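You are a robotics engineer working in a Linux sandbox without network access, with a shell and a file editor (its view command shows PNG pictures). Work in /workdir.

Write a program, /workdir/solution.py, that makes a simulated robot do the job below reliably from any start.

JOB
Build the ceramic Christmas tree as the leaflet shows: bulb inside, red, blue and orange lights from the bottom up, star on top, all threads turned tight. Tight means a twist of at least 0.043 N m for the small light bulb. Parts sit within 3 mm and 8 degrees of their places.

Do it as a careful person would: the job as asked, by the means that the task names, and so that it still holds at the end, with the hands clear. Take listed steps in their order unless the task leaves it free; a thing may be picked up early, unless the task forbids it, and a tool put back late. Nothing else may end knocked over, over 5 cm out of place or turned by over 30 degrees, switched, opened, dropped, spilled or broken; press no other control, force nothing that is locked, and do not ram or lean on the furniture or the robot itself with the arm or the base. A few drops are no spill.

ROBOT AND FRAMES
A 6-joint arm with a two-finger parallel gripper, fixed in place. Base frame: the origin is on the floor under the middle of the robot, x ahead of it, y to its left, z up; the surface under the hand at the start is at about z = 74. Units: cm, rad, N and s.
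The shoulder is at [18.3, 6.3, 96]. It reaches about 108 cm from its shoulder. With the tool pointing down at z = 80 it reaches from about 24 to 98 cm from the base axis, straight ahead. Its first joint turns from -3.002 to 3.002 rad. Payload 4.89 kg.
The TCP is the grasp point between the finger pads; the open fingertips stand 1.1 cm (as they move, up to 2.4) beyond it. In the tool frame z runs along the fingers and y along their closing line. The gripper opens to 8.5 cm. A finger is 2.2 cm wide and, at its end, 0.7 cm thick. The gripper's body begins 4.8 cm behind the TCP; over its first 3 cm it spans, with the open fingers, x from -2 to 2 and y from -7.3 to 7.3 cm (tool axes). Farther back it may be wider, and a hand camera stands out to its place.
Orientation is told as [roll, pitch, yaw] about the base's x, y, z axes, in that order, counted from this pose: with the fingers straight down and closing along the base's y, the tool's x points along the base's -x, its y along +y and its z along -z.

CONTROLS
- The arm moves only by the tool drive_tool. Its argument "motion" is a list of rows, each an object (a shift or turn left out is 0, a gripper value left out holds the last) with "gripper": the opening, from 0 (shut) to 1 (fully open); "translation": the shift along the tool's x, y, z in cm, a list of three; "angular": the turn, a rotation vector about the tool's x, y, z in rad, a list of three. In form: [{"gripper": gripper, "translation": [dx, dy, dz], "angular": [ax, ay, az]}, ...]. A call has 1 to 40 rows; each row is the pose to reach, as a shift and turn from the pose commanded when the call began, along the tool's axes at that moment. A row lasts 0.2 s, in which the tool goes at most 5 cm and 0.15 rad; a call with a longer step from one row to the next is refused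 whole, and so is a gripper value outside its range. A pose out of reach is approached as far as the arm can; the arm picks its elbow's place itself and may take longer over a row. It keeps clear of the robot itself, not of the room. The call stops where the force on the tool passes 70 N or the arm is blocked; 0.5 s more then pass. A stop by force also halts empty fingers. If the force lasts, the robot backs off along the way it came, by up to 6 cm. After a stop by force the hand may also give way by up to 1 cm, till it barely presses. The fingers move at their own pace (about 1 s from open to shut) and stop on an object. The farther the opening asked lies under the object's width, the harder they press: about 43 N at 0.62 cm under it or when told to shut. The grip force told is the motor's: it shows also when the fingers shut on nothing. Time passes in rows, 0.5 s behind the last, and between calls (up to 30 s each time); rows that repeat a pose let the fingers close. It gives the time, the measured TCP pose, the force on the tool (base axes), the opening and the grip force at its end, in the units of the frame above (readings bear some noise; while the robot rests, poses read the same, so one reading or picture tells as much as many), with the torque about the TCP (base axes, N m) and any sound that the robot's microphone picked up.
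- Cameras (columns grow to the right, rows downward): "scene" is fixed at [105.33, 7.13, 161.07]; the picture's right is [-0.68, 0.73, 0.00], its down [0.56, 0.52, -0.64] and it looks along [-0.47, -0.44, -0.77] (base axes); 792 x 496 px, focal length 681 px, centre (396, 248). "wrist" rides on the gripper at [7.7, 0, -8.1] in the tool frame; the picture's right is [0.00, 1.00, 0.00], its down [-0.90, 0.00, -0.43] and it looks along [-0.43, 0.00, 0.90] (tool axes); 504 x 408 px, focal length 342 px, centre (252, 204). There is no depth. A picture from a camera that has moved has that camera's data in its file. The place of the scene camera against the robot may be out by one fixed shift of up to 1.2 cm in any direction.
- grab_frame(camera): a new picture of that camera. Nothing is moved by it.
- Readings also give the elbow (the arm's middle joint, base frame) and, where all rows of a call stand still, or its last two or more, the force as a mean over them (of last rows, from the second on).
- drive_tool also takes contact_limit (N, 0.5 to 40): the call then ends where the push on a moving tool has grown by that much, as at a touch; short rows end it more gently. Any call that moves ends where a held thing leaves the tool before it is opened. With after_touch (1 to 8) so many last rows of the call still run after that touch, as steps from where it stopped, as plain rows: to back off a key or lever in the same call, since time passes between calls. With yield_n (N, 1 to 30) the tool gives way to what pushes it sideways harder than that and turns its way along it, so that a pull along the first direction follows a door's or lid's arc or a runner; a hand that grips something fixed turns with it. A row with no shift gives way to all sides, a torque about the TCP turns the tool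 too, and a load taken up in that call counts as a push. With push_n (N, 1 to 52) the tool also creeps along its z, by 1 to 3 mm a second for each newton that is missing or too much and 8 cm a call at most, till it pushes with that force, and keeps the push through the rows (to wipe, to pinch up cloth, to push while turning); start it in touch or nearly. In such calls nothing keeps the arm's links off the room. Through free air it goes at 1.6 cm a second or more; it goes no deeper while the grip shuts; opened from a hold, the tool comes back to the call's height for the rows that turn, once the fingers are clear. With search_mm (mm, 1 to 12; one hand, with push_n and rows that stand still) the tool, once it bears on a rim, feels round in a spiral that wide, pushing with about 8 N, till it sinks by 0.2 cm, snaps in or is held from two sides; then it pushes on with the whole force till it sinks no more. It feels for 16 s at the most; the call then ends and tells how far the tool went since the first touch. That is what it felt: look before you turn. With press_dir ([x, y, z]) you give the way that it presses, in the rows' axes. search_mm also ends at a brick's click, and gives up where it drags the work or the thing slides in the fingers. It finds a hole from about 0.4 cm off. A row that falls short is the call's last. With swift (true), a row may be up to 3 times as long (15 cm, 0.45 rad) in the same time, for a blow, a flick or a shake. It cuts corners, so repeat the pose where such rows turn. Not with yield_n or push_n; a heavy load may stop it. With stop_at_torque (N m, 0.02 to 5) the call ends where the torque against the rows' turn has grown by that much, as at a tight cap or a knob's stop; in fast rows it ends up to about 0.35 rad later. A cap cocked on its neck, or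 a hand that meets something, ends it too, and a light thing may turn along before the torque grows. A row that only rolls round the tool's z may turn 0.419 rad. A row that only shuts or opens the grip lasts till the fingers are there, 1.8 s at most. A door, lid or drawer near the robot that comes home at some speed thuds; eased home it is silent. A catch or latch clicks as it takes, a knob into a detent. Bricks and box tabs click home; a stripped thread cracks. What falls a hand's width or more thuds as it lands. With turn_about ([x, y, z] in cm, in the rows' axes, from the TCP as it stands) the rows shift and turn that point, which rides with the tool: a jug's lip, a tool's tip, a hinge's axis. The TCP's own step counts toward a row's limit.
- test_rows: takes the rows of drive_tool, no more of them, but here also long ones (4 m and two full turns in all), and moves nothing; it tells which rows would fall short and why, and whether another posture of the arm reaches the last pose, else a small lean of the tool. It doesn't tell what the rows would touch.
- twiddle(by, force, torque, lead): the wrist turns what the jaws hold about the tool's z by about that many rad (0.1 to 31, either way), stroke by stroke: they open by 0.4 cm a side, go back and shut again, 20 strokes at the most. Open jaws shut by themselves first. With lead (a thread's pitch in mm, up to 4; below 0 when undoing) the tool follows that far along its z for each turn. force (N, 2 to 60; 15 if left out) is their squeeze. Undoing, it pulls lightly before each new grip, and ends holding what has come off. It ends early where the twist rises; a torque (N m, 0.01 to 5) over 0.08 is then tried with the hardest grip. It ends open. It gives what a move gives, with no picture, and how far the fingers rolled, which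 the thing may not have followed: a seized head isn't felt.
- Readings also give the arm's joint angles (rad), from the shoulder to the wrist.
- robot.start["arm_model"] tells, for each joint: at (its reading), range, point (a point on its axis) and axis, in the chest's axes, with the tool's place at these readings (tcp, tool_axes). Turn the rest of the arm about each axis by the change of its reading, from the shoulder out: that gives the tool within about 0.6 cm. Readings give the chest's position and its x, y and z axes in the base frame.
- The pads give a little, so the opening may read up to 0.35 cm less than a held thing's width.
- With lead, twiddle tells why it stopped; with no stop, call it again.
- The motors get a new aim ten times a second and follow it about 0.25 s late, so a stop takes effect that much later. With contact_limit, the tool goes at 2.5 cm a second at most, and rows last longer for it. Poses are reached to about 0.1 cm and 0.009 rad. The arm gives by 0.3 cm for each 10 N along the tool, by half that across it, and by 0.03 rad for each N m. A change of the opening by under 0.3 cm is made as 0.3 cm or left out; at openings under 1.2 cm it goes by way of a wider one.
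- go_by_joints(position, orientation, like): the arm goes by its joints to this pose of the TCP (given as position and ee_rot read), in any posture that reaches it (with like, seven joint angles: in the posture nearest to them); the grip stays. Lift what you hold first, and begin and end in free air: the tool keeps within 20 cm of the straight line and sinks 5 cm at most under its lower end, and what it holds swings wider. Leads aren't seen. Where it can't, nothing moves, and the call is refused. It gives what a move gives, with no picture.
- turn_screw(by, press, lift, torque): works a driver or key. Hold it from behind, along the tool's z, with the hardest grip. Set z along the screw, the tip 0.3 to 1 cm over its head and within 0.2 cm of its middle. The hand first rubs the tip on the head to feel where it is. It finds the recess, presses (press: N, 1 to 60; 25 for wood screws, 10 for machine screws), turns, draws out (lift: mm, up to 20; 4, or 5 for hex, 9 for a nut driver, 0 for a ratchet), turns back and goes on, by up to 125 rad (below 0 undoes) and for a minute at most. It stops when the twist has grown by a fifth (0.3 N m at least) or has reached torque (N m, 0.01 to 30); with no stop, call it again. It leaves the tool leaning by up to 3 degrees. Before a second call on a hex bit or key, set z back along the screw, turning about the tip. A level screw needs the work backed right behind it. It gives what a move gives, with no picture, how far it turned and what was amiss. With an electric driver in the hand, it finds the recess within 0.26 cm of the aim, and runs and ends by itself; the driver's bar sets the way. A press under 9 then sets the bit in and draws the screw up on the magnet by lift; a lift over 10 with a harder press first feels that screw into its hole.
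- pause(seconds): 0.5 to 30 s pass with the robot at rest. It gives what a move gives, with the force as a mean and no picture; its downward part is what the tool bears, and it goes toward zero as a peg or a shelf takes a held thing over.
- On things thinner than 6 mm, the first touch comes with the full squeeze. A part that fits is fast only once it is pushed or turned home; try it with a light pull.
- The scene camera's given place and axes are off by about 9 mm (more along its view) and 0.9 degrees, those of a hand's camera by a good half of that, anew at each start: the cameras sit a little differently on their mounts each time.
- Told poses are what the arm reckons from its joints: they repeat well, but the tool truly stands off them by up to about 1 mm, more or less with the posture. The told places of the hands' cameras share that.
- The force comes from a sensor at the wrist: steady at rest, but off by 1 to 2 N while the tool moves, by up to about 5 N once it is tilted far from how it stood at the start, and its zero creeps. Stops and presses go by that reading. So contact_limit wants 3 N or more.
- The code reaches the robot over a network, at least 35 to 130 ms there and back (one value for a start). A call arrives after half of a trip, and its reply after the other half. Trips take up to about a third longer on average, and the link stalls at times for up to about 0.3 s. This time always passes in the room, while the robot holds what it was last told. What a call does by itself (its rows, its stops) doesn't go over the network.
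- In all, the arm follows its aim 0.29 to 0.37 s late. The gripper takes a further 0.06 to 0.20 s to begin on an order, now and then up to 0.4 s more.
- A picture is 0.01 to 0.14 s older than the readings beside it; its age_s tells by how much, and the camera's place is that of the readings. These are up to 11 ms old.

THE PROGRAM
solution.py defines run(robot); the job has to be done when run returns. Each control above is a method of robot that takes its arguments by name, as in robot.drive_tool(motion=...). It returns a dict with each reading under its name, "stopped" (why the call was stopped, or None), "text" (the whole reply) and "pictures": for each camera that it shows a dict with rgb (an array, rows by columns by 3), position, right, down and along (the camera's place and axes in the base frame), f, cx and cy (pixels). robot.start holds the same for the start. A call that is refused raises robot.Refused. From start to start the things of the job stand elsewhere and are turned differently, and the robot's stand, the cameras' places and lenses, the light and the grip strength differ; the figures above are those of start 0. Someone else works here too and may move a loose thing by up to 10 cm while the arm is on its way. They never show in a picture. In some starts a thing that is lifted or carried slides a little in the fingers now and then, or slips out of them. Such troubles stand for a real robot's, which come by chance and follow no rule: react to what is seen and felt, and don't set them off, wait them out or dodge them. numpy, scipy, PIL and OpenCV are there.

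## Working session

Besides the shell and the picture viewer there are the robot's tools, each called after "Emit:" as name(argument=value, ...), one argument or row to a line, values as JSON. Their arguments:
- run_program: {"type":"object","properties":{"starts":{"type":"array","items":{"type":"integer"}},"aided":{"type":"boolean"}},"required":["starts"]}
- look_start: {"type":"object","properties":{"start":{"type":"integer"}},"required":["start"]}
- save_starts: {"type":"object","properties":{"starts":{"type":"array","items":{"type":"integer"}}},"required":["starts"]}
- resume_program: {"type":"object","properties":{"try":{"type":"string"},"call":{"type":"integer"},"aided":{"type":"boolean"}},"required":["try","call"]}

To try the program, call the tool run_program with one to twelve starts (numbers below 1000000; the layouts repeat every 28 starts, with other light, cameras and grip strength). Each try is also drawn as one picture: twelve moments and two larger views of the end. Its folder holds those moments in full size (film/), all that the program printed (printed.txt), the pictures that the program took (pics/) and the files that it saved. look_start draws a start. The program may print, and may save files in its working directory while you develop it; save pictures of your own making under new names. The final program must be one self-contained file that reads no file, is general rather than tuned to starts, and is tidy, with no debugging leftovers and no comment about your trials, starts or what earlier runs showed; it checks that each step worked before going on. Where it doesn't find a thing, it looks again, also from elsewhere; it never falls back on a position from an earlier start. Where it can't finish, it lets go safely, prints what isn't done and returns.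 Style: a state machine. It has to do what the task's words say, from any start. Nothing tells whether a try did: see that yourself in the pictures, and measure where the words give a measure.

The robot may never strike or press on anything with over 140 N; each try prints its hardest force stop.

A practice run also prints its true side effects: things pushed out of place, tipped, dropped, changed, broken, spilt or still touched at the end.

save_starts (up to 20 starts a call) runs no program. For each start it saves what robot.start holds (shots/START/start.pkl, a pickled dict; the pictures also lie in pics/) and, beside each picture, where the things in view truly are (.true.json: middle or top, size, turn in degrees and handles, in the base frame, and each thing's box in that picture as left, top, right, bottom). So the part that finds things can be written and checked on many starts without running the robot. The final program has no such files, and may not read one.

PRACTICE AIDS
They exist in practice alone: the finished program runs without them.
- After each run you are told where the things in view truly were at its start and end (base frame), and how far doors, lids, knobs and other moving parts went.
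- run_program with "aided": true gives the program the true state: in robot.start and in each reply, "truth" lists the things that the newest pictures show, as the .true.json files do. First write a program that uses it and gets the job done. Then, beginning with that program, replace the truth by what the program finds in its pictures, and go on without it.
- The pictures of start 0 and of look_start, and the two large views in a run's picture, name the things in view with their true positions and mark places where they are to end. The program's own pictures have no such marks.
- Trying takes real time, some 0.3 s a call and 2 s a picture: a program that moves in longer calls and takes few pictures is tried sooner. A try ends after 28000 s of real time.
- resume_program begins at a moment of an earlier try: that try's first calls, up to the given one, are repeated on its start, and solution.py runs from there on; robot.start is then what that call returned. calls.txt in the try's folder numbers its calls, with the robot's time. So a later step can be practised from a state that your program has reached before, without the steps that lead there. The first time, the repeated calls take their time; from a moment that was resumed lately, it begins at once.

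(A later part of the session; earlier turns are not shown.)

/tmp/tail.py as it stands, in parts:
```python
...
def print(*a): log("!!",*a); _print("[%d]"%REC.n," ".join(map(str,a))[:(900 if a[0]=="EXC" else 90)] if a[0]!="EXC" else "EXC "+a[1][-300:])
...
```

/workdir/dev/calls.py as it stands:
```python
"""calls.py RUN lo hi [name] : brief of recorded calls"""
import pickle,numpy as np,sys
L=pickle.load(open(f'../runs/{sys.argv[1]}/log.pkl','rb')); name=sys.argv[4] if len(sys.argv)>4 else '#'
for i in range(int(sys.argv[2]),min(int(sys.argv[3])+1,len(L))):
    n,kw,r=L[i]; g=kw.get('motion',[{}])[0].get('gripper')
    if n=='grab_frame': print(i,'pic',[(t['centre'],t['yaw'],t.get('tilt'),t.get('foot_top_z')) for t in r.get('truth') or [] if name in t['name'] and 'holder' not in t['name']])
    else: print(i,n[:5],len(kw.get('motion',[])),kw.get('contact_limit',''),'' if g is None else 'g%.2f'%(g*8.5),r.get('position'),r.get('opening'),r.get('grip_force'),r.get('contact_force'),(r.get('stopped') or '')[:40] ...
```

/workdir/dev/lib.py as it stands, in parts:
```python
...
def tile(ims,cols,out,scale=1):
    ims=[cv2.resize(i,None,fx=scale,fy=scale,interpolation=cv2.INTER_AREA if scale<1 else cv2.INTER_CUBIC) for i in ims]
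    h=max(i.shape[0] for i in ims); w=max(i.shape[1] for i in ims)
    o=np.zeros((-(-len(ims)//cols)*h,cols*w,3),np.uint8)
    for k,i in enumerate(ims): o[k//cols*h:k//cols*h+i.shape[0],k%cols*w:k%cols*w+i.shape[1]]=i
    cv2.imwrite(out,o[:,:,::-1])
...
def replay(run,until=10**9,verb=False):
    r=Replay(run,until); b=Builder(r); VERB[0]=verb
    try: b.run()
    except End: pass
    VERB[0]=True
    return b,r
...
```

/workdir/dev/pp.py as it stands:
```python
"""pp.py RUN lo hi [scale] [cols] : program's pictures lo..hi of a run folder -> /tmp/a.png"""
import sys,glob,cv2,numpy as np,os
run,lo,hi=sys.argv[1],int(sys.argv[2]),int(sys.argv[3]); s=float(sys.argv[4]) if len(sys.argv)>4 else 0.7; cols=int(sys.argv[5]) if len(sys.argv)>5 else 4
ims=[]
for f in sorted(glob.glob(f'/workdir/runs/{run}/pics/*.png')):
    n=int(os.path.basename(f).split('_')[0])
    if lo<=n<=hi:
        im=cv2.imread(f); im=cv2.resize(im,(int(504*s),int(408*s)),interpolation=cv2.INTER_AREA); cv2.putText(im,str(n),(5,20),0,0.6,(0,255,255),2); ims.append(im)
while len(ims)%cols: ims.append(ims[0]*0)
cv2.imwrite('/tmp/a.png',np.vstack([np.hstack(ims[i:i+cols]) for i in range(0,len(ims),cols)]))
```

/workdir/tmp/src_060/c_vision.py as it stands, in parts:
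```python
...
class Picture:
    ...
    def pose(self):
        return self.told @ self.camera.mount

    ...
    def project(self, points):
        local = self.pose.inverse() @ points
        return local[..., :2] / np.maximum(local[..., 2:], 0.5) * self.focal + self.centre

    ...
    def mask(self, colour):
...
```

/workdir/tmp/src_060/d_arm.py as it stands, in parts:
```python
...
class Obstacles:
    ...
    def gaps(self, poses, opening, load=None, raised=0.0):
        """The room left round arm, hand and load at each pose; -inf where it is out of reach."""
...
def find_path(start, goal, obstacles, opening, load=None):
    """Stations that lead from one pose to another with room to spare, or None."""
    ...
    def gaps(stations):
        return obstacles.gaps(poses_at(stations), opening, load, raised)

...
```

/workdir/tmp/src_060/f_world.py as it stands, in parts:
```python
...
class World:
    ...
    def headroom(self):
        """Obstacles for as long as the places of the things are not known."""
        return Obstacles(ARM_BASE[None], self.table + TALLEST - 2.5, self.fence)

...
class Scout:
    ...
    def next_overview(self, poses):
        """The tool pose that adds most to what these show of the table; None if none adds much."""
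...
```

```bash
cd /workdir; cat src/h_skills.py
```

```text
# ---------------------------------------------------------------------------------------------
# Handling parts
# ---------------------------------------------------------------------------------------------

TIGHT = 0.065       # N m, half as much again as the bulb needs
THREAD_PITCH = 2.5  # mm
THREAD_TURN = 2 * np.pi * 10.0 * (THREAD_LENGTH - BULB.stem) / THREAD_PITCH
# Aims round a hole, in turn and in the axes of the grip. The camera judges worst along its view.
AIMS = np.vstack([np.outer([0.03, 0.15, 0.03], [1.0, 0.0, 0.0]), ring(0.2, 0.0, 4),
                  ring(0.36, 0.0, 7)])


class Hand:
    """Takes parts, carries them and puts them down or in."""

    def __init__(self, arm, world):
        self.arm, self.world = arm, world
        self.hold = None
        self.taken_from = None      # the pose that the part in the fingers had
        self.taken_so = None        # and how it sat in them at first

    @property
    def part(self):
        """The pose of the part in the fingers."""
        return self.arm.pose @ self.arm.load.pose

    def still_holds(self):
        arm = self.arm
        return (arm.load is not None and arm.grip_force > 2.0
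                and (self.hold.rakes or abs(arm.opening - self.hold.grip.width) < 0.28))

    def place_exactly(self, goal):
        """The arm stops up to a millimetre off, so go on till it is nearer."""
        self.arm.move(goal, 1.0)
        for _ in range(5):
            error = goal.p - self.arm.pose.p
            if norm(error * [1.0, 1.0, 0.4]) < 0.06:
                break
            self.arm.shift(0.7 * error)

    def grasp(self, thing, hold):
        """Close the fingers on a part; returns the way by which they came."""
        arm, world, kind = self.arm, self.world, thing.kind
        way = way_to_pick(thing, hold, world.around(thing))
        if way is None:
            raise Setback(f"the hand does not get at the {kind.name}")
        arm.travel(way.hover, world.obstacles(), hold.opening)
        if kind not in (TREE, STAR):
            thing.pose = way.place
        way.hand = way.hand.shifted(self.last_look(thing, hold))
        self.place_exactly(way.hand.shifted(way.exit * 0.75))
        if arm.move(way.hand, 0.45, touch=5.0):
            if norm(arm.pose.p - way.hand.p) > 0.45:
                raise Setback(f"the fingers met something on the way to the {kind.name}")
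            arm.shift(0.12 * UP)
        elif kind is STAR and hold.lying:   # it lies askew, with its points on the ground
            arm.shift(-1.5 * UP, 0.1, touch=3.5)
            arm.shift((fingertip(kind.lying_grip.width) - fingertip(hold.opening) - 0.1) * UP)
        self.close(hold)
        held = arm.pose.inverse() @ thing.pose
        held.p[1] -= (held @ hold.grip.frame).p[1]
        arm.load, self.hold = Thing(kind, held), hold
        self.taken_from, self.taken_so = thing.pose, held
        if not self.still_holds():
            arm.load = None
            raise Setback(f"the fingers did not close on the {kind.name}")
        world.remove(thing)
        return way

    def close(self, hold):
        """Squeeze the part; a weak grip, or a part that turns between the pads, asks for more."""
        arm, kind = self.arm, hold.kind
        asked = max(hold.grip.width - kind.squeeze, 0.0)
        arm.grip(asked)
        while arm.grip_force < 10.0 and asked > max(kind.grip.width - kind.squeeze - 0.1, 0.4):
            asked -= 0.4
            arm.grip(asked)

    def pick(self, thing, hold):
        arm, way = self.arm, self.grasp(thing, hold)
        if not thing.lies:
            arm.shift(1.3 * thing.pose.axis, 0.5)
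        if thing.kind is TREE:
            self.look_at_load()
            if self.part.p[2] < thing.pose.p[2] + 0.7:
                self.world.put(self.put_back())
                raise Setback("the tree slides in the fingers")
        arm.move(Pose(way.hover.p, arm.aim), 1.0)
        if not self.still_holds():
            raise Setback(f"the {thing.kind.name} did not come along")

    def put_back(self):
        """Lower the part till something bears it, and let go."""
        way_down = (self.world.table - 0.6 - self.part.p[2]) * UP
        self.arm.shift(way_down, 0.2, touch=self.arm.load.kind.firm)
        return self.let_go(5.0 * UP)

    def nudge(self, thing, hold, goal):
        """Lift a standing part a little, and set it down at a point close by."""
        arm, offset = self.arm, goal - thing.pose.p
        self.grasp(thing, hold)
        arm.shift(0.6 * UP, 0.3)
        offset = (offset + self.taken_from.p - self.part.p) * [1.0, 1.0, 0.0]
        self.place_exactly(Pose(arm.pose.p + offset, arm.aim))
        self.press(goal[2], thing.kind.firm)
        return self.let_go(5.0 * UP)

    def last_look(self, thing, hold):
        """See that a part is still there just before the grasp; returns how far off it is."""
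        picture, kind, point = self.arm.picture(), thing.kind, (thing.pose @ hold.grip.frame).p
        if not picture.shows(point, 12):
            return np.zeros(3)
        pose, share = fit_shape(kind.outline, thing.pose, [picture],
                                (0.15, 0.15, 0.02, 0.02, 0.02, 1e-3), 8.0, Pose(point))
        shift = (pose @ hold.grip.frame).p - point
        if share < 0.35 or norm(shift) > 0.5:
            raise Setback(f"the {kind.name} is not where it was")
        thing.pose = thing.pose.shifted(shift)
        return shift

    def look_at_load(self):
        """See whether the part still sits in the fingers as it was taken; returns the picture."""
        arm, load = self.arm, self.arm.load
        if not self.still_holds():
            raise Setback(f"the {load.kind.name} has left the fingers")
        picture = arm.picture()
        taken = arm.pose @ self.taken_so
        frame = grip_frame((taken @ self.hold.grip.frame).p, arm.pose)
        seen = (measure_held_tree(taken, frame, picture) if load.kind is TREE
                else measure_held(load.kind, taken, self.part, frame, picture))
        log('held', load.kind.name, (seen @ (taken.inverse() @ frame.p) - frame.p) @ frame.R, 'turn', rotation_vector(seen.R @ taken.R.T) @ frame.R)
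        load.pose = arm.pose.inverse() @ seen
        return picture

    def press(self, height, force, pace=0.15):
        """Lower the part straight down to where it should bear; False if nothing bears it."""
        arm, reached = self.arm, np.inf
        while arm.shift((height - 0.55 - self.part.p[2]) * UP, pace, touch=force):
            if self.part.p[2] > reached - 0.08 or self.part.p[2] < height + 0.15:
                return True
            reached = self.part.p[2]
            arm.shift(0.25 * UP, 0.25)
        return False

    def hover_over(self, hole):
        """Bring the part upright over a hole; returns the way in and where the mouth is seen."""
        arm, world, kind = self.arm, self.world, self.arm.load.kind
        obstacles = world.obstacles()
        below = world.obstacles([world.foot, world.bulb]) if kind is TREE else obstacles
        for _ in range(4):
            way = way_to_hole(hole, self.hold, arm.load.pose, below)
            if way is None:
                raise Setback(f"the hand does not get at the place for the {kind.name}")
            arm.travel(way.hover, obstacles)
            mouth = find_hole(self.look_at_load(), hole)
            askew = norm(rotation_vector(self.part.R @ way.place.R.T)[:3 if kind is STAR else 2])
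            if askew < 0.06 and norm(self.part.p - way.place.p - way.exit) < 0.5:
                return way, mouth
        raise Setback(f"the {kind.name} does not keep still in the fingers")

    def insert(self, hole):
        """Put the part into a hole, feeling round for it if need be, and let go."""
        arm, kind = self.arm, self.arm.load.kind
        for aim in AIMS:
            way, mouth = self.hover_over(hole)
            depth = self.hold.depth(arm.load.pose, hole)
            target = grip_frame(mouth, arm.pose) @ (aim + 0.6 * UP)
            over = Pose(arm.pose.p + target - self.part.p, arm.aim)
            if kind is TREE and arm.move(over, 0.45, touch=kind.weight):
                arm.move(way.hover, 1.0)
                raise Setback("the tree met something on its way down")
            self.place_exactly(over)
            borne = self.press(mouth[2] - depth, kind.firm)
            sunk = mouth[2] - self.part.p[2]
            log('insert', kind.name, 'lean', self.hold.lean, 'miss', aim[:2], 'sunk %.2f/%.2f' % (sunk, depth), 'now', (self.part.p - mouth)[:2], 'tilt %.2f' % self.part.tilt)
            if borne and sunk > (0.25 if kind is BULB else depth - 0.35):
                return self.let_go(min(hole.rise, 5.0) * UP)
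            arm.shift((way.hover.p[2] - arm.pose.p[2]) * UP, 0.6)
            if not borne:
                break
        raise Setback(f"the {kind.name} does not go into its place")

    def set_down(self, places):
        """Put the part down so that it has one of these poses."""
        arm, kind, obstacles = self.arm, self.arm.load.kind, self.world.obstacles()
        way = best_way(places, self.hold, arm.load.pose, obstacles, 5.0)
        if way is None:
            raise Setback(f"the hand does not get at the place for the {kind.name}")
        arm.travel(way.hover, obstacles)
        height = way.place.p[2]
        if not arm.shift((height + 0.9 - self.part.p[2]) * UP, 0.45, touch=kind.firm):
            self.press(height, kind.firm)
        log('set_down', kind.name, self.part.p - way.place.p, 'tilt %.2f' % self.part.tilt)
        if self.part.p[2] > height + (2.5 if kind is TREE else 1.5):
            arm.move(way.hover, 1.0)
            raise Setback(f"the {kind.name} met something on its way down")
        return self.let_go(5.0 * UP)

    def let_go(self, exit):
        """Open the fingers and draw them off the part, which is returned as it was left."""
        arm = self.arm
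        thing = Thing(arm.load.kind, self.part)
        arm.grip(self.hold.release)
        arm.load = None
        top = Pose(arm.pose.p + exit, arm.aim)
        goals = [top.shifted(-step * top.axis * [1.0, 1.0, 0.0]) for step in np.arange(0, 6, 0.5)]
        arm.move(goals[np.argmax(Posture(goals).spare > 0.1)], 1.0)
        return thing

    def screw_in(self, bulb):
        """Turn the bulb in till the twist rises; if that is early, till it does so twice."""
        arm, world = self.arm, self.world
        hold = Hold(BULB, 0.0)
        hand = Pose((bulb.pose @ hold.grip.frame).p + hold.contact[2] * UP,
                    hand_axes(bearing(bulb.pose.p - ARM_BASE)))
        arm.travel(hand.shifted(5.0 * UP), world.obstacles(), 4.0)
        if not shows_colour(bulb, [arm.picture()]):
            raise Setback("the bulb is not in its socket")
        self.place_exactly(hand.shifted(3.5 * UP))
        if arm.move(hand, 0.45, touch=5.0):
            raise Setback("the fingers met something on the way to the bulb")
        rolled, stiff, tight = 0.0, False, False
        for _ in range(9):
            reply = arm.note(arm.robot.twiddle(by=6.0, force=15.0, torque=TIGHT, lead=THREAD_PITCH))
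            rolled += abs(reply["fingers rolled"])
            was_stiff, stiff = stiff, "twist" in (reply["stopped"] or "")
            tight = stiff and (was_stiff or rolled > 0.85 * THREAD_TURN)
            log('twiddle', reply["fingers rolled"], reply["stopped"], arm.pose.p - hand.p, reply["ft_torque"])
            if tight or (reply["stopped"] and not stiff):
                break
        arm.grip(4.0)
        arm.move(Pose(hand.p + 5.0 * UP, arm.aim), 1.0)
        if not tight:
            raise Setback("the bulb does not get tight")
```

```bash
cd /workdir; cat src/i_builder.py
```

```text
# ---------------------------------------------------------------------------------------------
# The job
# ---------------------------------------------------------------------------------------------

class Builder:
    """The state machine. Each state is a method that returns the next state."""

    MOST_SETBACKS = 30
    MOST_SETBACKS_IN_A_ROW = 7
    MOST_STEPS = 200

    def __init__(self, robot):
        self.arm = Arm(robot)
        self.world = World()
        self.scout = Scout(self.arm, self.world)
        self.planner = Planner(self.world)
        self.hand = Hand(self.arm, self.world)
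        self.site = None        # where the tree is to be built
        self.corrections = collections.Counter()
        # The last two are raised where a fit makes no sense of a picture.
        self.troubles = Setback, robot.Refused, ValueError, cv2.error

    def run(self):
        state, setbacks = self.survey, []
        for _ in range(self.MOST_STEPS):
            try:
                log('STATE', state.__name__)
                state = state()
            except self.troubles as trouble:
                print(f"{state.__name__}: {trouble}")
                setbacks.append(len(self.undone()))
                if (len(setbacks) >= self.MOST_SETBACKS
                        or setbacks.count(setbacks[-1]) >= self.MOST_SETBACKS_IN_A_ROW):
                    break
                state = self.recover
            if state is None:
                print("The tree is built.")
                return
        self.give_up()

    def undone(self):
        world = self.world
        steps = ["bulb screwed tight"] * (not world.bulb_tight)
        steps += ["tree on its foot"] * (not world.tree_on_foot)
        return steps + [f"{seat(Pose(), place).kind.name} (place {place + 1})"
                        for place in PLACES if place not in world.fitted]

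    def loose(self, kind):
        for thing in self.world.loose:
            if thing.kind is kind:
                return thing
        raise Setback(f"the {kind.name} is not to be seen")

    def off_centre(self):
        """Whether the tree, which has some play on its collar, is to be set right on the foot."""
        world = self.world
        if TOP in world.fitted or self.corrections["tree"] >= (4 if world.fitted else 2):
            return False
        return 0.18 < apart(world.tree.pose.p, world.foot.pose.p) < (1.0 if world.fitted else 3.5)

    # -- States ---------------------------------------------------------------------------------

    def survey(self):
        self.scout.survey()
        if self.site is not None and apart(self.world.foot.pose.p, self.site) > 1.5:
            self.site = None
        return self.decide

    def decide(self):
        """Go on with the first step of the leaflet that is not done."""
        world = self.world
        if not world.tree_on_foot:
            if self.site is None:
                self.site = self.planner.choose_site()
                log('site', self.site, 'foot', world.foot.pose.p)
            if world.perched() and not self.corrections["light"]:
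                return self.secure_light
            if self.planner.in_the_way(self.site):
                return self.make_room
            if apart(world.foot.pose.p, self.site) > 1.5:
                return self.move_foot
            if world.bulb is None:
                return self.insert_bulb
            return self.place_tree if world.bulb_tight else self.tighten_bulb
        if self.off_centre():
            return self.centre_tree
        if len(world.fitted - {TOP}) < len(SOCKETS):
            return self.fit_light
        return self.check if TOP in world.fitted else self.fit_star

    def secure_light(self):
        """Stand a light that leans on something in the board, before it falls into a corner."""
        light = self.world.perched()[0]
        self.corrections["light"] += 1
        if self.scout.inspect(light) and light in self.world.perched():
            self.park(light)
        return self.decide

    def make_room(self):
        """Stand a light that the tree would hit in the board."""
        lights = self.planner.in_the_way(self.site)
        self.park(max(lights, key=lambda light: self.room_round(light)))
        return self.decide

    def move_foot(self):
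        """Bring the foot to where the hand gets at all sides of the tree."""
        world, foot = self.world, self.world.foot
        around = world.around(foot)
        places = [upright(self.site, foot.pose.yaw + spin) for spin in SPINS]
        found = best_hold(holds_for(foot), lambda hold: way_to_pick(foot, hold, around),
                          lambda hold: best_way(places, hold, hold.pose, around, 5.0))
        if found is None:
            self.site = None
            raise Setback("the foot cannot be carried")
        self.hand.pick(foot, found[0])
        world.foot = self.hand.set_down(places)
        world.foot.pose = upright((*world.foot.pose.p[:2], world.table))
        self.scout.inspect_foot()
        return self.decide

    def insert_bulb(self):
        world, bulb = self.world, self.loose(BULB)
        if not self.scout.inspect(bulb):
            return self.decide
        hole = Hole(world.foot.pose @ (SOCKET_HEIGHT * UP), colour="dark")
        around = world.obstacles([bulb])
        found = best_hold(holds_for(bulb), lambda hold: way_to_pick(bulb, hold, around),
                          lambda hold: way_to_hole(hole, hold, hold.pose, around))
        if found is None:
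            self.free_up(bulb)
            return self.decide
        self.hand.pick(bulb, found[0])
        world.bulb = self.hand.insert(hole)
        self.scout.inspect_foot()
        if world.bulb is None:
            raise Setback("the bulb has not stayed in its socket")
        return self.decide

    def tighten_bulb(self):
        self.hand.screw_in(self.world.bulb)
        self.world.bulb_tight = True
        return self.decide

    def place_tree(self):
        world, tree = self.world, self.world.tree
        self.scout.inspect_foot()
        if not world.bulb_tight:
            raise Setback("the bulb has not stayed in its socket")
        yaws = [yaw for _, yaw in self.planner.tree_yaws(world.foot.pose.p)] or [0.0]
        self.scout.inspect_tree()
        collar, bare = collar_of(world.foot.pose), world.obstacles([tree, world.foot, world.bulb])
        hold = self.hold_on(tree, lambda hold: way_to_hole(collar, hold, hold.pose, bare))
        self.corrections["tree"] = 0
        self.hand.pick(tree, hold)
        for yaw in yaws:
            collar.yaws = yaw + np.arange(4) * np.pi / 2
            if way_to_hole(collar, hold, self.arm.load.pose, bare):
                break
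        world.tree = self.hand.insert(collar)
        self.scout.inspect_tree()
        log('tree on foot', world.tree.pose.p - world.foot.pose.p, 'tilt %.3f' % world.tree.pose.tilt)
        return self.decide

    def centre_tree(self):
        world, tree = self.world, self.world.tree
        self.corrections["tree"] += 1
        world.tree = self.hand.nudge(tree, self.hold_on(tree), world.foot.pose @ (SEAT_HEIGHT * UP))
        self.scout.inspect_tree()
        log('tree on foot', world.tree.pose.p - world.foot.pose.p, 'tilt %.3f' % world.tree.pose.tilt)
        return self.decide

    def fit_light(self):
        world = self.world
        colour = next(colour for place, (colour, _) in enumerate(SOCKETS)
                      if place not in world.fitted)
        light, hold, place = self.planner.next_light(colour)
        if hold is None:
            self.park(light)
        elif self.scout.inspect(light):
            hole, around = hole_of(world.tree.pose, place), world.obstacles([light])
            self.hand.pick(light, self.hold_on(
                light, lambda hold: way_to_hole(hole, hold, hold.pose, around)))
            self.hand.insert(hole)
            self.confirm(place)
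        return self.decide

    def fit_star(self):
        world, star = self.world, self.loose(STAR)
        self.scout.inspect_tree()
        if len(world.fitted) < len(SOCKETS):
            raise Setback("a light is missing from the tree")
        log('tree before star', world.tree.pose.p - world.foot.pose.p)
        if not self.off_centre() and self.scout.inspect(star):
            self.set_on_top(star)
        return self.decide

    def check(self):
        """Look the finished tree over, and take the hand away."""
        world = self.world
        self.scout.inspect_tree()
        if self.undone():
            raise Setback("a part is missing from the tree")
        star, place = self.scout.inspect_star(), seat(world.tree.pose, TOP)
        askew = max(abs(wrap(star.pose.yaw - place.pose.yaw, np.pi / 2)), star.pose.tilt - 0.05)
        log('star', star.spot - place.spot, 'askew %.3f tilt %.3f' % (askew, star.pose.tilt))
        if (askew > 0.09 or norm(star.spot - place.spot) > 0.35) and self.corrections["star"] < 2:
            self.corrections["star"] += 1
            world.fitted.discard(TOP)
            world.loose.append(star)
            self.set_on_top(star)
            return self.decide
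        self.scout.rise()
        return None

    def recover(self):
        """Free the hand, then look at everything anew."""
        self.put_away()
        return self.survey

    def give_up(self):
        for step in (self.put_away, self.let_go, self.scout.rise):
            try:
                step()
            except self.troubles as trouble:
                print(f"give_up: {trouble}")
        print("Not done: " + (", ".join(self.undone()) or "the last check") + ".")

    # -- Steps that several states share --------------------------------------------------------

    def let_go(self):
        if self.hand.still_holds():
            self.hand.put_back()

    def hold_on(self, thing, *way_finders):
        """The best hold to take a thing with, for which these functions find their ways too."""
        around = self.world.around(thing)
        found = best_hold(holds_for(thing), lambda hold: way_to_pick(thing, hold, around),
                          *way_finders)
        if found is None:
            raise Setback(f"the hand does not get at the {thing.kind.name}")
        return found[0]

    def room_round(self, thing):
        return min(apart(thing.spot, other.spot) for other in self.world.loose + [self.world.foot]
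                   if other is not thing)

    def set_on_top(self, star):
        hole, around = hole_of(self.world.tree.pose, TOP), self.world.obstacles([star])
        found = best_hold(holds_for(star), lambda hold: way_to_pick(star, hold, around),
                          lambda hold: way_to_hole(hole, hold, hold.pose, around))
        if found is None:
            self.free_up(star)
        else:
            self.hand.pick(star, found[0])
            self.hand.insert(hole)
            self.confirm(TOP)

    def confirm(self, place):
        """See that the part just let go of has stayed in its place."""
        self.world.fitted.add(place)
        if not shows_colour(seat(self.world.tree.pose, place), [self.arm.picture()]):
            raise Setback("a part has not stayed on the tree")

    def board_hole_for(self, hold, held, obstacles):
        """The (way, hole) of the board's best free hole, or (None, None)."""
        tall = [thing.pose.p for thing in (self.world.foot, self.world.tree) if thing is not None]
        holes = sorted(self.planner.free_board_holes(), key=lambda hole: -min(
            [apart(hole.mouth, thing.spot) for thing in self.world.loose]
            + [0.3 * apart(hole.mouth, spot) for spot in tall + [self.site] if spot is not None]))
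        for hole in holes:
            way = way_to_hole(hole, hold, held, obstacles)
            if way is not None:
                return way, hole
        return None, None

    def park(self, light):
        """Stand a light in a hole of the board, from where it is easy to take."""
        if not self.scout.inspect(light):
            return
        around = self.world.obstacles([light])
        found = best_hold(holds_for(light), lambda hold: way_to_pick(light, hold, around),
                          lambda hold: self.board_hole_for(hold, hold.pose, around)[0])
        if found is None:
            self.free_up(light)
        else:
            self.hand.pick(light, found[0])
            self.stand_in_board()

    def stand_in_board(self):
        world = self.world
        hole = self.board_hole_for(self.hand.hold, self.arm.load.pose, world.obstacles())[1]
        if hole is None:
            raise Setback("the hand does not get at the board")
        part = self.hand.insert(hole)
        part.pose = upright(hole.mouth - part.kind.stem * UP, part.pose.yaw)
        world.loose.append(part)
        if not shows_colour(part, [self.arm.picture()]):
            raise Setback(f"the {part.kind.name} has not stayed in the board")

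    def free_up(self, thing):
        """Shift a part that cannot be stood up from where it is, or what keeps the hand off it."""
        world, kind, around = self.world, thing.kind, self.world.obstacles([thing])
        for holds in (shifting_holds(kind, kind.lying_grip), raking_holds(kind)) * bool(thing.lies):
            found = best_hold(holds, lambda hold: way_to_pick(thing, hold, around))
            if found is not None:
                self.hand.pick(thing, found[0])
                self.lay_down()
                return
        if (world.tree_on_foot and thing in self.planner.in_the_way(world.tree.pose.p)
                and thing.spot[2] < world.tree.pose.p[2] and self.corrections["under tree"] < 2):
            self.corrections["under tree"] += 1
            self.lift_tree_off()
            return
        near = [other for other in world.loose if other is not thing and other.kind is not BULB
                and apart(other.spot, thing.spot) < 9.0]
        if not near or self.corrections["neighbour"] >= 6:
            raise Setback(f"the hand does not get at the {kind.name}")
        self.corrections["neighbour"] += 1
        self.park(min(near, key=lambda other: apart(other.spot, thing.spot) + 4.0 * other.lies))

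    def lift_tree_off(self):
        tree = self.world.tree
        hold = self.hold_on(tree, lambda hold: self.planner.way_to_rest(tree, hold, hold.pose,
                                                                        self.site))
        self.hand.pick(tree, hold)
        self.lay_down()

    def lay_down(self):
        """Put the part in the fingers down on a free spot, the way up that it had."""
        hand, load = self.hand, self.arm.load
        way = self.planner.way_to_rest(Thing(load.kind, hand.taken_from), hand.hold, load.pose,
                                       self.site)
        if way is None:
            raise Setback(f"there is no free spot for the {load.kind.name}")
        self.world.put(hand.set_down([way.place]))

    def put_away(self):
        """Leave the hand empty and open, with what it held put down safely."""
        arm, hand = self.arm, self.hand
        if hand.still_holds():
            try:
                if arm.load.kind in (BULB, TREE, FOOT):
                    self.world.put(hand.set_down([hand.taken_from]))
                else:
                    self.stand_in_board()
            except Setback as trouble:
                print(f"put_away: {trouble}")
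        if hand.still_holds():
            self.lay_down()
        arm.load = None
        if arm.opening < 2.0:
            arm.grip(2.4)


def run(robot):
    Builder(robot).run()
```

```bash
cd /workdir/dev; cat rec.py; ls ../runs/061_start1061 ../runs/061_start1024; cat ../runs/061_start1024/printed.txt | head -30; python calls.py 061_start1024 0 12; echo; cat ../runs/061_start1061/printed.txt | head -40; python calls.py 061_start1061 268 290
```

```text
import pickle as _pk, time as _tm, traceback as _tb
class Recorder:
    def __init__(s,robot):
        s.r=robot; s.start=robot.start; s.Refused=robot.Refused; s.log=[('start',{},s.slim(robot.start))]; s.n=0
    def slim(s,rep):
        rep=dict(rep)
        if rep.get('pictures'):
            rep['pictures']={k:{**v,'rgb':cv2.imencode('.png',np.ascontiguousarray(v['rgb']))[1]} for k,v in rep['pictures'].items()}
        return rep
    def __getattr__(s,name):
        def call(**kw):
            rep=getattr(s.r,name)(**kw); s.n+=1; s.log.append((name,kw,s.slim(rep))); return rep
        return call
    def save(s): _pk.dump(s.log,open('log.pkl','wb'))
_LOG=[]
def log(*a): _LOG.append('[%d] '%REC.n+' '.join(str(x) for x in a))
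_print=print
def print(*a): log("!!",*a); _print("[%d]"%REC.n," ".join(map(str,a))[:(900 if a[0]=="EXC" else 90)] if a[0]!="EXC" else "EXC "+a[1][-300:])
_run=run
def run(robot):
    global REC
    np.set_printoptions(precision=2,suppress=True,linewidth=170)
    REC=Recorder(robot); t=_tm.process_time()
    try: _run(REC)
    except Exception: print('EXC',_tb.format_exc())
    finally: REC.save(); open('log.txt','w').write('\n'.join(_LOG)+'\n'); _print('cpu %.0f calls %d'%(_tm.process_time()-t,REC.n))
../runs/061_start1024:
calls.txt
film
film.png
log.pkl
log.txt
pics
printed.txt
solution.py

../runs/061_start1061:
calls.txt
film
film.png
log.pkl
log.txt
pics
printed.txt
solution.py
[7] survey: the leaflet is not to be seen
[219] place_tree: the tree is not where it was
[601] The tree is built.
cpu 107 calls 601
0 start 0   [57.15, -30.15, 99.04] 8.53 0.1 [0.0, 0.0, 0.0] 
1 pic []
2 drive 14   [38.24, -12.27, 109.01] 8.53 0.1 [0.2, -0.4, -0.1] 
3 pic []
4 drive 24   [83.51, -36.63, 109.11] 8.53 0.1 [0.1, 0.2, 0.8] 
5 pic []
6 drive 4   [84.04, -39.67, 109.83] 8.53 0.1 [0.3, 0.2, 1.0] 
7 pic []
8 pic []
9 drive 5   [77.27, -29.52, 112.33] 8.53 0.1 [0.3, -0.4, 0.2] 
10 pic []
11 drive 13   [42.56, -16.89, 112.24] 8.53 0.1 [1.0, 0.9, 1.4] 
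12 pic []

[180] fit_light: the red light is not where it was
[282] fit_light: no free way for the arm
[661] The tree is built.
cpu 155 calls 661
268 pic []
269 drive 7   [49.83, -43.29, 84.93] 2.24 0.0 [0.1, 0.7, 0.5] 
270 drive 2  g8.50 [49.83, -43.28, 84.93] 8.51 0.2 [0.1, 0.5, 0.4] 
271 pic []
272 drive 14   [47.61, -45.54, 85.74] 8.51 0.0 [0.0, 0.0, 0.3] 
273 pic []
274 drive 2  g2.28 [47.61, -45.53, 85.74] 2.28 0.1 [-0.1, -0.1, 0.4] 
275 drive 15   [48.51, -44.98, 84.34] 2.28 0.0 [-0.3, 0.2, 0.2] 
276 pic []
277 drive 4   [48.68, -44.93, 82.87] 2.28 0.0 [-0.3, 0.3, 0.9] 
278 drive 3   [48.54, -44.97, 82.9] 2.28 0.1 [-0.1, 0.4, 0.7] 
279 drive 12 5.0  [48.6, -44.92, 78.82] 2.28 0.1 [-0.1, 0.2, 0.4] 
280 drive 2  g0.75 [48.61, -44.92, 78.82] 1.32 16.8 [-0.1, 0.1, 0.4] 
281 drive 5   [48.62, -44.93, 80.15] 1.32 16.8 [-0.5, 0.8, -0.6] 
282 drive 7   [48.65, -44.89, 84.22] 1.32 16.1 [0.1, 0.3, -0.2] 
283 drive 7   [48.09, -45.02, 82.1] 1.32 16.8 [0.2, 0.3, 0.6] 
284 pic []
285 drive 5   [48.04, -45.01, 82.01] 1.32 16.7 [0.1, 0.0, 0.3] 
286 pic []
287 drive 4   [48.17, -45.18, 80.3] 1.32 16.3 [-0.2, 0.2, 0.7] 
288 drive 18 4.0  [48.15, -45.15, 79.83] 1.29 16.2 [-0.9, 0.3, 0.7] stopped in row 7: the force on the tool 
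289 drive 4   [48.19, -45.16, 80.09] 1.29 15.8 [-0.4, 0.2, 0.2] 
290 drive 16 4.0  [48.14, -45.14, 79.81] 1.29 15.9 [-0.6, 0.3, 0.9] stopped in row 5: the force on the tool 
```

```bash
cd /workdir/dev; head -40 ../runs/061_start1024/log.txt; echo; sed -n 1,200p ../runs/061_start1061/log.txt | cut -c1-170 | grep -v held; python pp.py 061_start1024 0 14 0.7 4
```

```text
[0] STATE survey
[7] !! survey: the leaflet is not to be seen
[7] STATE recover
[7] STATE survey
[54] calibrated 168 median 0.11 doubt 0.016 [-0.91  0.1  -0.62] 73.94239659417241
[60] STATE decide
[60] site [ 61.25 -54.    73.94] foot [ 67.4  -58.18  73.94]
[60] STATE make_room
[79] share 0.86 0.86
[79] held blue light [ 0.    0.03 -0.  ] turn [-0. -0. -0.]
[81] insert blue light lean 0.4 miss [0.03 0.  ] sunk 1.19/1.15 now [ 0.03 -0.05] tilt 0.01
[84] STATE decide
[84] STATE move_foot
[97] set_down foot [-0.01 -0.07  0.53] tilt 0.00
[106] STATE decide
[106] STATE insert_bulb
[126] set_down bulb [-0.05 -0.02 -0.01] tilt 1.57
[128] STATE decide
[128] STATE insert_bulb
[144] share 0.47 0.46
[144] held bulb [-0.    0.03  0.1 ] turn [-0.02 -0.   -0.  ]
[151] insert bulb lean 0.85 miss [0.03 0.  ] sunk 0.10/0.90 now [-0.04  0.04] tilt 0.02
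[154] share 0.46 0.47
[154] held bulb [0.   0.01 0.09] turn [-0.01 -0.   -0.  ]
[159] insert bulb lean 0.85 miss [0.15 0.  ] sunk 0.03/0.90 now [ 0.02 -0.03] tilt 0.02
[162] share 0.48 0.47
[162] held bulb [-0.    0.01  0.1 ] turn [-0.01 -0.   -0.  ]
[166] insert bulb lean 0.85 miss [0.03 0.  ] sunk 0.06/0.90 now [-0.02  0.03] tilt 0.01
[169] share 0.52 0.49
[169] held bulb [0.   0.01 0.12] turn [-0. -0. -0.]
[173] insert bulb lean 0.85 miss [0.2 0. ] sunk -0.15/0.90 now [ 0.03 -0.16] tilt 0.01
[176] share 0.51 0.53
[176] held bulb [-0.    0.02  0.05] turn [-0.01 -0.   -0.  ]
[180] insert bulb lean 0.85 miss [0.  0.2] sunk 0.18/0.90 now [0.07 0.2 ] tilt 0.00
[183] share 0.52 0.49
[183] held bulb [-0.    0.02  0.1 ] turn [-0.01 -0.   -0.  ]
[187] insert bulb lean 0.85 miss [-0.2  0. ] sunk 0.30/0.90 now [-0.1   0.22] tilt 0.00
[196] STATE decide
[196] STATE tighten_bulb
[202] twiddle 6.004 None [-0.01  0.04 -0.17] [0.09, 0.04, -0.04]

[0] STATE survey
[50] calibrated 168 median 0.15 doubt 0.019 [-0.13 -0.35  0.82] 74.0019121827945
[56] STATE decide
[56] site [ 58.68 -14.3   73.98] foot [ 58.68 -14.3   73.98]
[56] STATE make_room
[74] share 0.87 0.87
[78] insert red light lean 0.4 miss [0.03 0.  ] sunk 1.08/1.07 now [-0.04 -0.05] tilt 0.01
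[81] STATE decide
[81] STATE make_room
[97] share 0.87 0.83
[99] insert red light lean 0.4 miss [0.03 0.  ] sunk 1.08/1.09 now [-0.   -0.01] tilt 0.00
[102] STATE decide
[102] STATE insert_bulb
[117] share 0.53 0.64
[119] insert bulb lean 0.85 miss [0.03 0.  ] sunk 0.81/0.90 now [ 0.01 -0.05] tilt 0.01
[128] STATE decide
[128] STATE tighten_bulb
[134] twiddle 6.004 None [-0.03 -0.06 -0.17] [0.01, 0.02, 0.02]
[135] twiddle 6.004 None [-0.02 -0.09 -0.41] [0.02, 0.02, 0.0]
[136] twiddle 6.004 None [ 0.01 -0.07 -0.58] [0.02, -0.03, -0.01]
[137] twiddle 0.646 the twist at the wrist rose to the torque asked for [ 0.06 -0.1  -0.58] [-0.01, -0.04, 0.01]
[139] STATE decide
[139] STATE place_tree
[164] insert tree lean 0.0 miss [0.03 0.  ] sunk 1.05/1.15 now [ 0.13 -0.  ] tilt 0.00
[176] tree on foot [ 0.09 -0.02  3.6 ] tilt 0.002
[176] STATE decide
[176] STATE fit_light
[180] !! fit_light: the red light is not where it was
[180] STATE recover
[180] STATE survey
[226] STATE decide
[226] STATE fit_light
[241] share 0.59 0.59
[245] insert red light lean 0.25 miss [0.03 0.  ] sunk 1.15/1.15 now [ 0.06 -0.01] tilt 0.00
[248] STATE decide
[248] STATE fit_light
[263] share 0.69 0.70
[265] insert red light lean 0.25 miss [0.03 0.  ] sunk 1.06/1.15 now [-0.01 -0.  ] tilt 0.00
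[268] STATE decide
[268] STATE fit_light
[282] !! fit_light: no free way for the arm
[282] STATE recover
[284] share 0.60 0.58
[286] share 0.58 0.60
[290] insert red light lean 0.12 miss [0.03 0.  ] sunk -0.07/1.15 now [-0.03  0.03] tilt 0.00
[293] share 0.64 0.63
[298] insert red light lean 0.12 miss [0.15 0.  ] sunk -0.24/1.12 now [ 0.04 -0.14] tilt 0.04
[301] share 0.65 0.65
[306] insert red light lean 0.12 miss [0.03 0.  ] sunk -0.13/1.12 now [0.07 0.01] tilt 0.00
[309] share 0.61 0.62
[313] insert red light lean 0.12 miss [0.2 0. ] sunk -0.23/1.13 now [ 0.12 -0.2 ] tilt 0.01
[316] share 0.65 0.68
[320] insert red light lean 0.12 miss [0.  0.2] sunk -0.22/1.14 now [0.27 0.16] tilt 0.00
[323] share 0.68 0.68
[327] insert red light lean 0.12 miss [-0.2  0. ] sunk 0.99/1.13 now [-0.12  0.19] tilt 0.00
[330] STATE survey
[375] STATE decide
[375] STATE fit_light
[392] share 0.65 0.69
[395] insert red light lean 0.12 miss [0.03 0.  ] sunk 1.04/1.15 now [ 0.   -0.02] tilt 0.01
[398] STATE decide
[398] STATE fit_light
[419] share 0.69 0.75
[423] insert red light lean 0.4 miss [0.03 0.  ] sunk 1.01/1.15 now [0.02 0.02] tilt 0.01
[426] STATE decide
[426] STATE fit_light
[441] share 0.62 0.65
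[445] insert blue light lean 0.25 miss [0.03 0.  ] sunk -0.08/1.12 now [ 0.09 -0.05] tilt 0.01
[448] share 0.62 0.66
[457] insert blue light lean 0.25 miss [0.15 0.  ] sunk -0.01/1.15 now [ 0.14 -0.01] tilt 0.00
[460] share 0.65 0.64
[465] insert blue light lean 0.25 miss [0.03 0.  ] sunk 1.06/1.15 now [-0. -0.] tilt 0.01
[468] STATE decide
[468] STATE fit_light
[483] share 0.64 0.65
[487] insert blue light lean 0.25 miss [0.03 0.  ] sunk 1.04/1.15 now [0.05 0.02] tilt 0.00
[490] STATE decide
[490] STATE fit_light
[506] share 0.54 0.54
[510] insert blue light lean 0.25 miss [0.03 0.  ] sunk 1.02/1.15 now [-0.02 -0.02] tilt 0.00
[513] STATE decide
[513] STATE fit_light
[529] share 0.57 0.57
[531] insert blue light lean 0.25 miss [0.03 0.  ] sunk 1.10/1.15 now [ 0.03 -0.04] tilt 0.00
[534] STATE decide
[534] STATE fit_light
[549] share 0.83 0.80
[551] insert orange light lean 0.12 miss [0.03 0.  ] sunk 1.09/1.15 now [ 0.   -0.01] tilt 0.02
[554] STATE decide
[554] STATE fit_light
[569] share 0.60 0.62
[571] insert orange light lean 0.12 miss [0.03 0.  ] sunk 1.05/1.15 now [-0.04  0.02] tilt 0.01
[574] STATE decide
[574] STATE fit_light
[590] share 0.68 0.69
[592] insert orange light lean 0.12 miss [0.03 0.  ] sunk 1.10/1.15 now [-0.    0.02] tilt 0.04
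[595] STATE decide
[595] STATE fit_light
[611] share 0.64 0.68
[613] insert orange light lean 0.12 miss [0.03 0.  ] sunk 1.06/1.15 now [0.01 0.01] tilt 0.01
[616] STATE decide
[616] STATE fit_star
[625] tree before star [0.1  0.05 3.61]
[641] share 0.56 0.64
[643] insert star lean 0.0 miss [0.03 0.  ] sunk 1.08/1.18 now [-0.01 -0.02] tilt 0.01
[646] STATE decide
[646] STATE check
[660] star [0.04 0.01 0.02] askew 0.005 tilt 0.008
[661] !! The tree is built.
```

View /tmp/a.png

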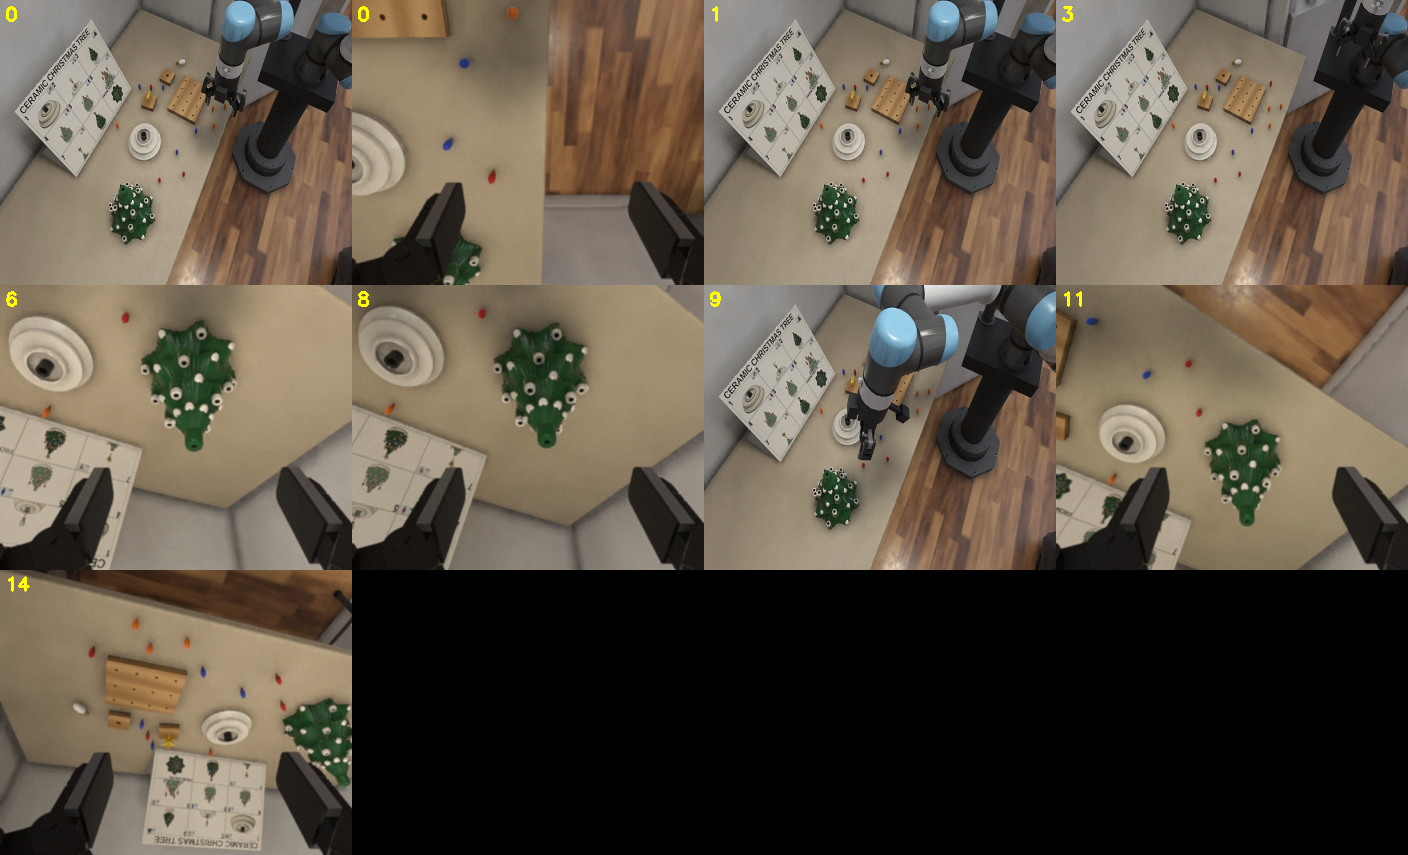

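```bash
cd /workdir/dev; cat lib.py; cat > q30.py <<'E'
from lib import *
import lib
b=replay('061_start1024',3)
w=b.world
print(w.corners, w.rectangle, w.stand.shape)
print(b.arm.pose.p)
for i in range(4):
    p=b.scout.next_overview([])
    print(None if p is None else p.p)
    if p is not None:
        print(find_path(b.arm.pose,p,w.headroom(),b.arm.opening) is not None)
print(w.headroom().gaps([b.arm.pose],8.5))
E
python q30.py
```

```text
"""exec the parts into this namespace"""
import glob,sys,pickle,json,time
import os
for _f in sorted(glob.glob(os.environ.get('SRC','/workdir/src')+'/[a-z]_*.py')):
    exec(compile(open(_f).read(),_f,'exec'))
np.set_printoptions(precision=2,suppress=True,linewidth=170)
def tile(ims,cols,out,scale=1):
    ims=[cv2.resize(i,None,fx=scale,fy=scale,interpolation=cv2.INTER_AREA if scale<1 else cv2.INTER_CUBIC) for i in ims]
    h=max(i.shape[0] for i in ims); w=max(i.shape[1] for i in ims)
    o=np.zeros((-(-len(ims)//cols)*h,cols*w,3),np.uint8)
    for k,i in enumerate(ims): o[k//cols*h:k//cols*h+i.shape[0],k%cols*w:k%cols*w+i.shape[1]]=i
    cv2.imwrite(out,o[:,:,::-1])
def unslim(rep):
    rep=dict(rep)
    if rep.get('pictures'): rep['pictures']={k:{**v,'rgb':cv2.imdecode(v['rgb'],1)} for k,v in rep['pictures'].items()}
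    return rep
def load(run):
    """returns camera, scene pictures, wrist pictures (with .truth .hand .call), truth of start"""
    log=pickle.load(open(f'/workdir/runs/{run}/log.pkl','rb')); cam,sc=Camera(),Camera(); S,W=[],[]; T={}
    for n,(name,kw,rep) in enumerate(log):
        if 'position' in rep: pose=Pose(rep['position'],Rotation.from_euler('xyz',rep['ee_rot']).as_matrix()@FINGERS_DOWN); op=float(np.clip(rep['opening'],0,8.5))
        for t in rep.get('truth',[]): T[(t['name'],tuple(np.round(t['centre'])))]=t
        if name=='grab_frame':
            rep=unslim(rep)
            if 'scene' in rep['pictures']: S.append(Picture(rep['pictures']['scene'],sc))
            else:
                P=Picture(rep['pictures']['wrist'],cam,[pose@p for p in finger_pieces(op)]); P.hand=pose; P.call=n; P.truth=rep.get('truth'); W.append(P)
    pass
    return cam,S,W,list(T.values())
def draw(P,things,im=None,col=(255,0,255)):
    im=P.rgb.copy() if im is None else im
    for th in things:
        if th.kind.outline:
            for _,px,_,_ in contour(P,th.kind.outline,th.pose):
                for u in px: cv2.circle(im,tuple(np.round(u).astype(int)),0,col,1)
    return im
VERB=[True]
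class End(BaseException): pass
class Replay:
    """feeds recorded replies; raises End at call `until`"""
    class Refused(Exception): pass
    def __init__(s,run,until=10**9):
        s.log=pickle.load(open(f'/workdir/runs/{run}/log.pkl','rb')); s.n=0; s.until=min(until,len(s.log)-1); s.start=unslim(s.log[0][2]); s.warned=False
    def __getattr__(s,name):
        def call(**kw):
            if s.n>=s.until: s.next=(name,kw); raise End
            s.n+=1; nm,k,rep=s.log[s.n]
            if nm!=name: print('DIVERGED',s.n,nm,name); raise End
            if nm=='drive_tool' and not s.warned and (len(k['motion'])!=len(kw['motion']) or np.abs(np.array(k['motion'][-1].get('translation',0))-kw['motion'][-1].get('translation',0)).max()>0.3):
                print('differs at',s.n); s.warned=True
            return unslim(rep)
        return call
    def truth(s,upto=None):
        T={}
        for n,(name,kw,rep) in enumerate(s.log[:upto or s.n+1]):
            for t in rep.get('truth') or []: T[(t['name'],tuple(np.round(np.array(t['centre'])/2)))]=t
        return list(T.values())
def log(*a):
    if VERB[0]: print('   log:',*a)
def replay(run,until=10**9,verb=False):
    r=Replay(run,until); b=Builder(r); VERB[0]=verb
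    try: b.run()
    except End: pass
    VERB[0]=True
    return b,r
def surveyed(run):
    r=Replay(run); b=Builder(r); b.scout.survey(); return b,r
def stored_world(run):
    d=pickle.load(open(f'/workdir/tmp/world_{run}.pkl','rb')); K={k.name:k for k in SMALL_KINDS+[LEAFLET,BOARD,FOOT,TREE,BLOCK]}
    w=World(); w.table,w.corners,w.stand,w.fitted=d['table'],d['corners'],d['stand'],d['fitted']; w.draw_fence(1.0)
    T=[Thing(K[n],Pose(p,R)) for n,p,R in d['things']]; w.leaflet,w.board,w.foot,w.tree,w.bulb=T[:5]; w.blocks=[t for t in T if t.kind is BLOCK]; w.loose=[t for t in T[5:] if t.kind is not BLOCK]; w.bulb_tight=True
    return wTraceback (most recent call last):
  File "/workdir/dev/q30.py", line 4, in <module>
    w=b.world
      ^^^^^^^
AttributeError: 'tuple' object has no attribute 'world'
```

```bash
cd /workdir/dev; cat > q30.py <<'E'
from lib import *
import lib
b,r=replay('061_start1024',2)
w=b.world
print(w.corners, w.rectangle, w.stand.shape)
print(b.arm.pose.p)
for i in range(4):
    p=b.scout.next_overview([])
    print(None if p is None else p.p)
    if p is not None:
        print(find_path(b.arm.pose,p,w.headroom(),b.arm.opening) is not None)
print(w.headroom().gaps([b.arm.pose],8.5))
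P=b.scout.overviews[0]
print(b.arm.scene_camera.gain)
im=P.rgb.copy(); 
m=P.mask('table')
im2=im.copy(); im2[m]=(im2[m]*0.5+np.array([0,127,0])).astype(np.uint8)
cv2.polylines(im2,[P.project(np.c_[w.corners,np.full(len(w.corners),74)]).astype(np.int32)],True,(255,0,0),2)
tile([im,im2],2,'/tmp/a.png')
E
python q30.py
```

```text
[[125.75 -83.  ]
 [125.75 -79.  ]
 [101.25 -30.  ]
 [ 37.25 -29.5 ]
 [  5.25 -46.  ]
 [  3.75 -91.  ]
 [  4.75 -98.5 ]
 [111.25 -99.  ]] [[  3.71 -98.5 ]
 [125.67 -99.07]
 [126.   -29.92]
 [  4.04 -29.34]] (140, 2)
[ 38.24 -12.27 109.01]
None
[ 38.24 -13.85 108.75]
True
None
[ 41.06 -15.49 113.69]
True
[2.7]
[1.07 1.07 1.05]
```

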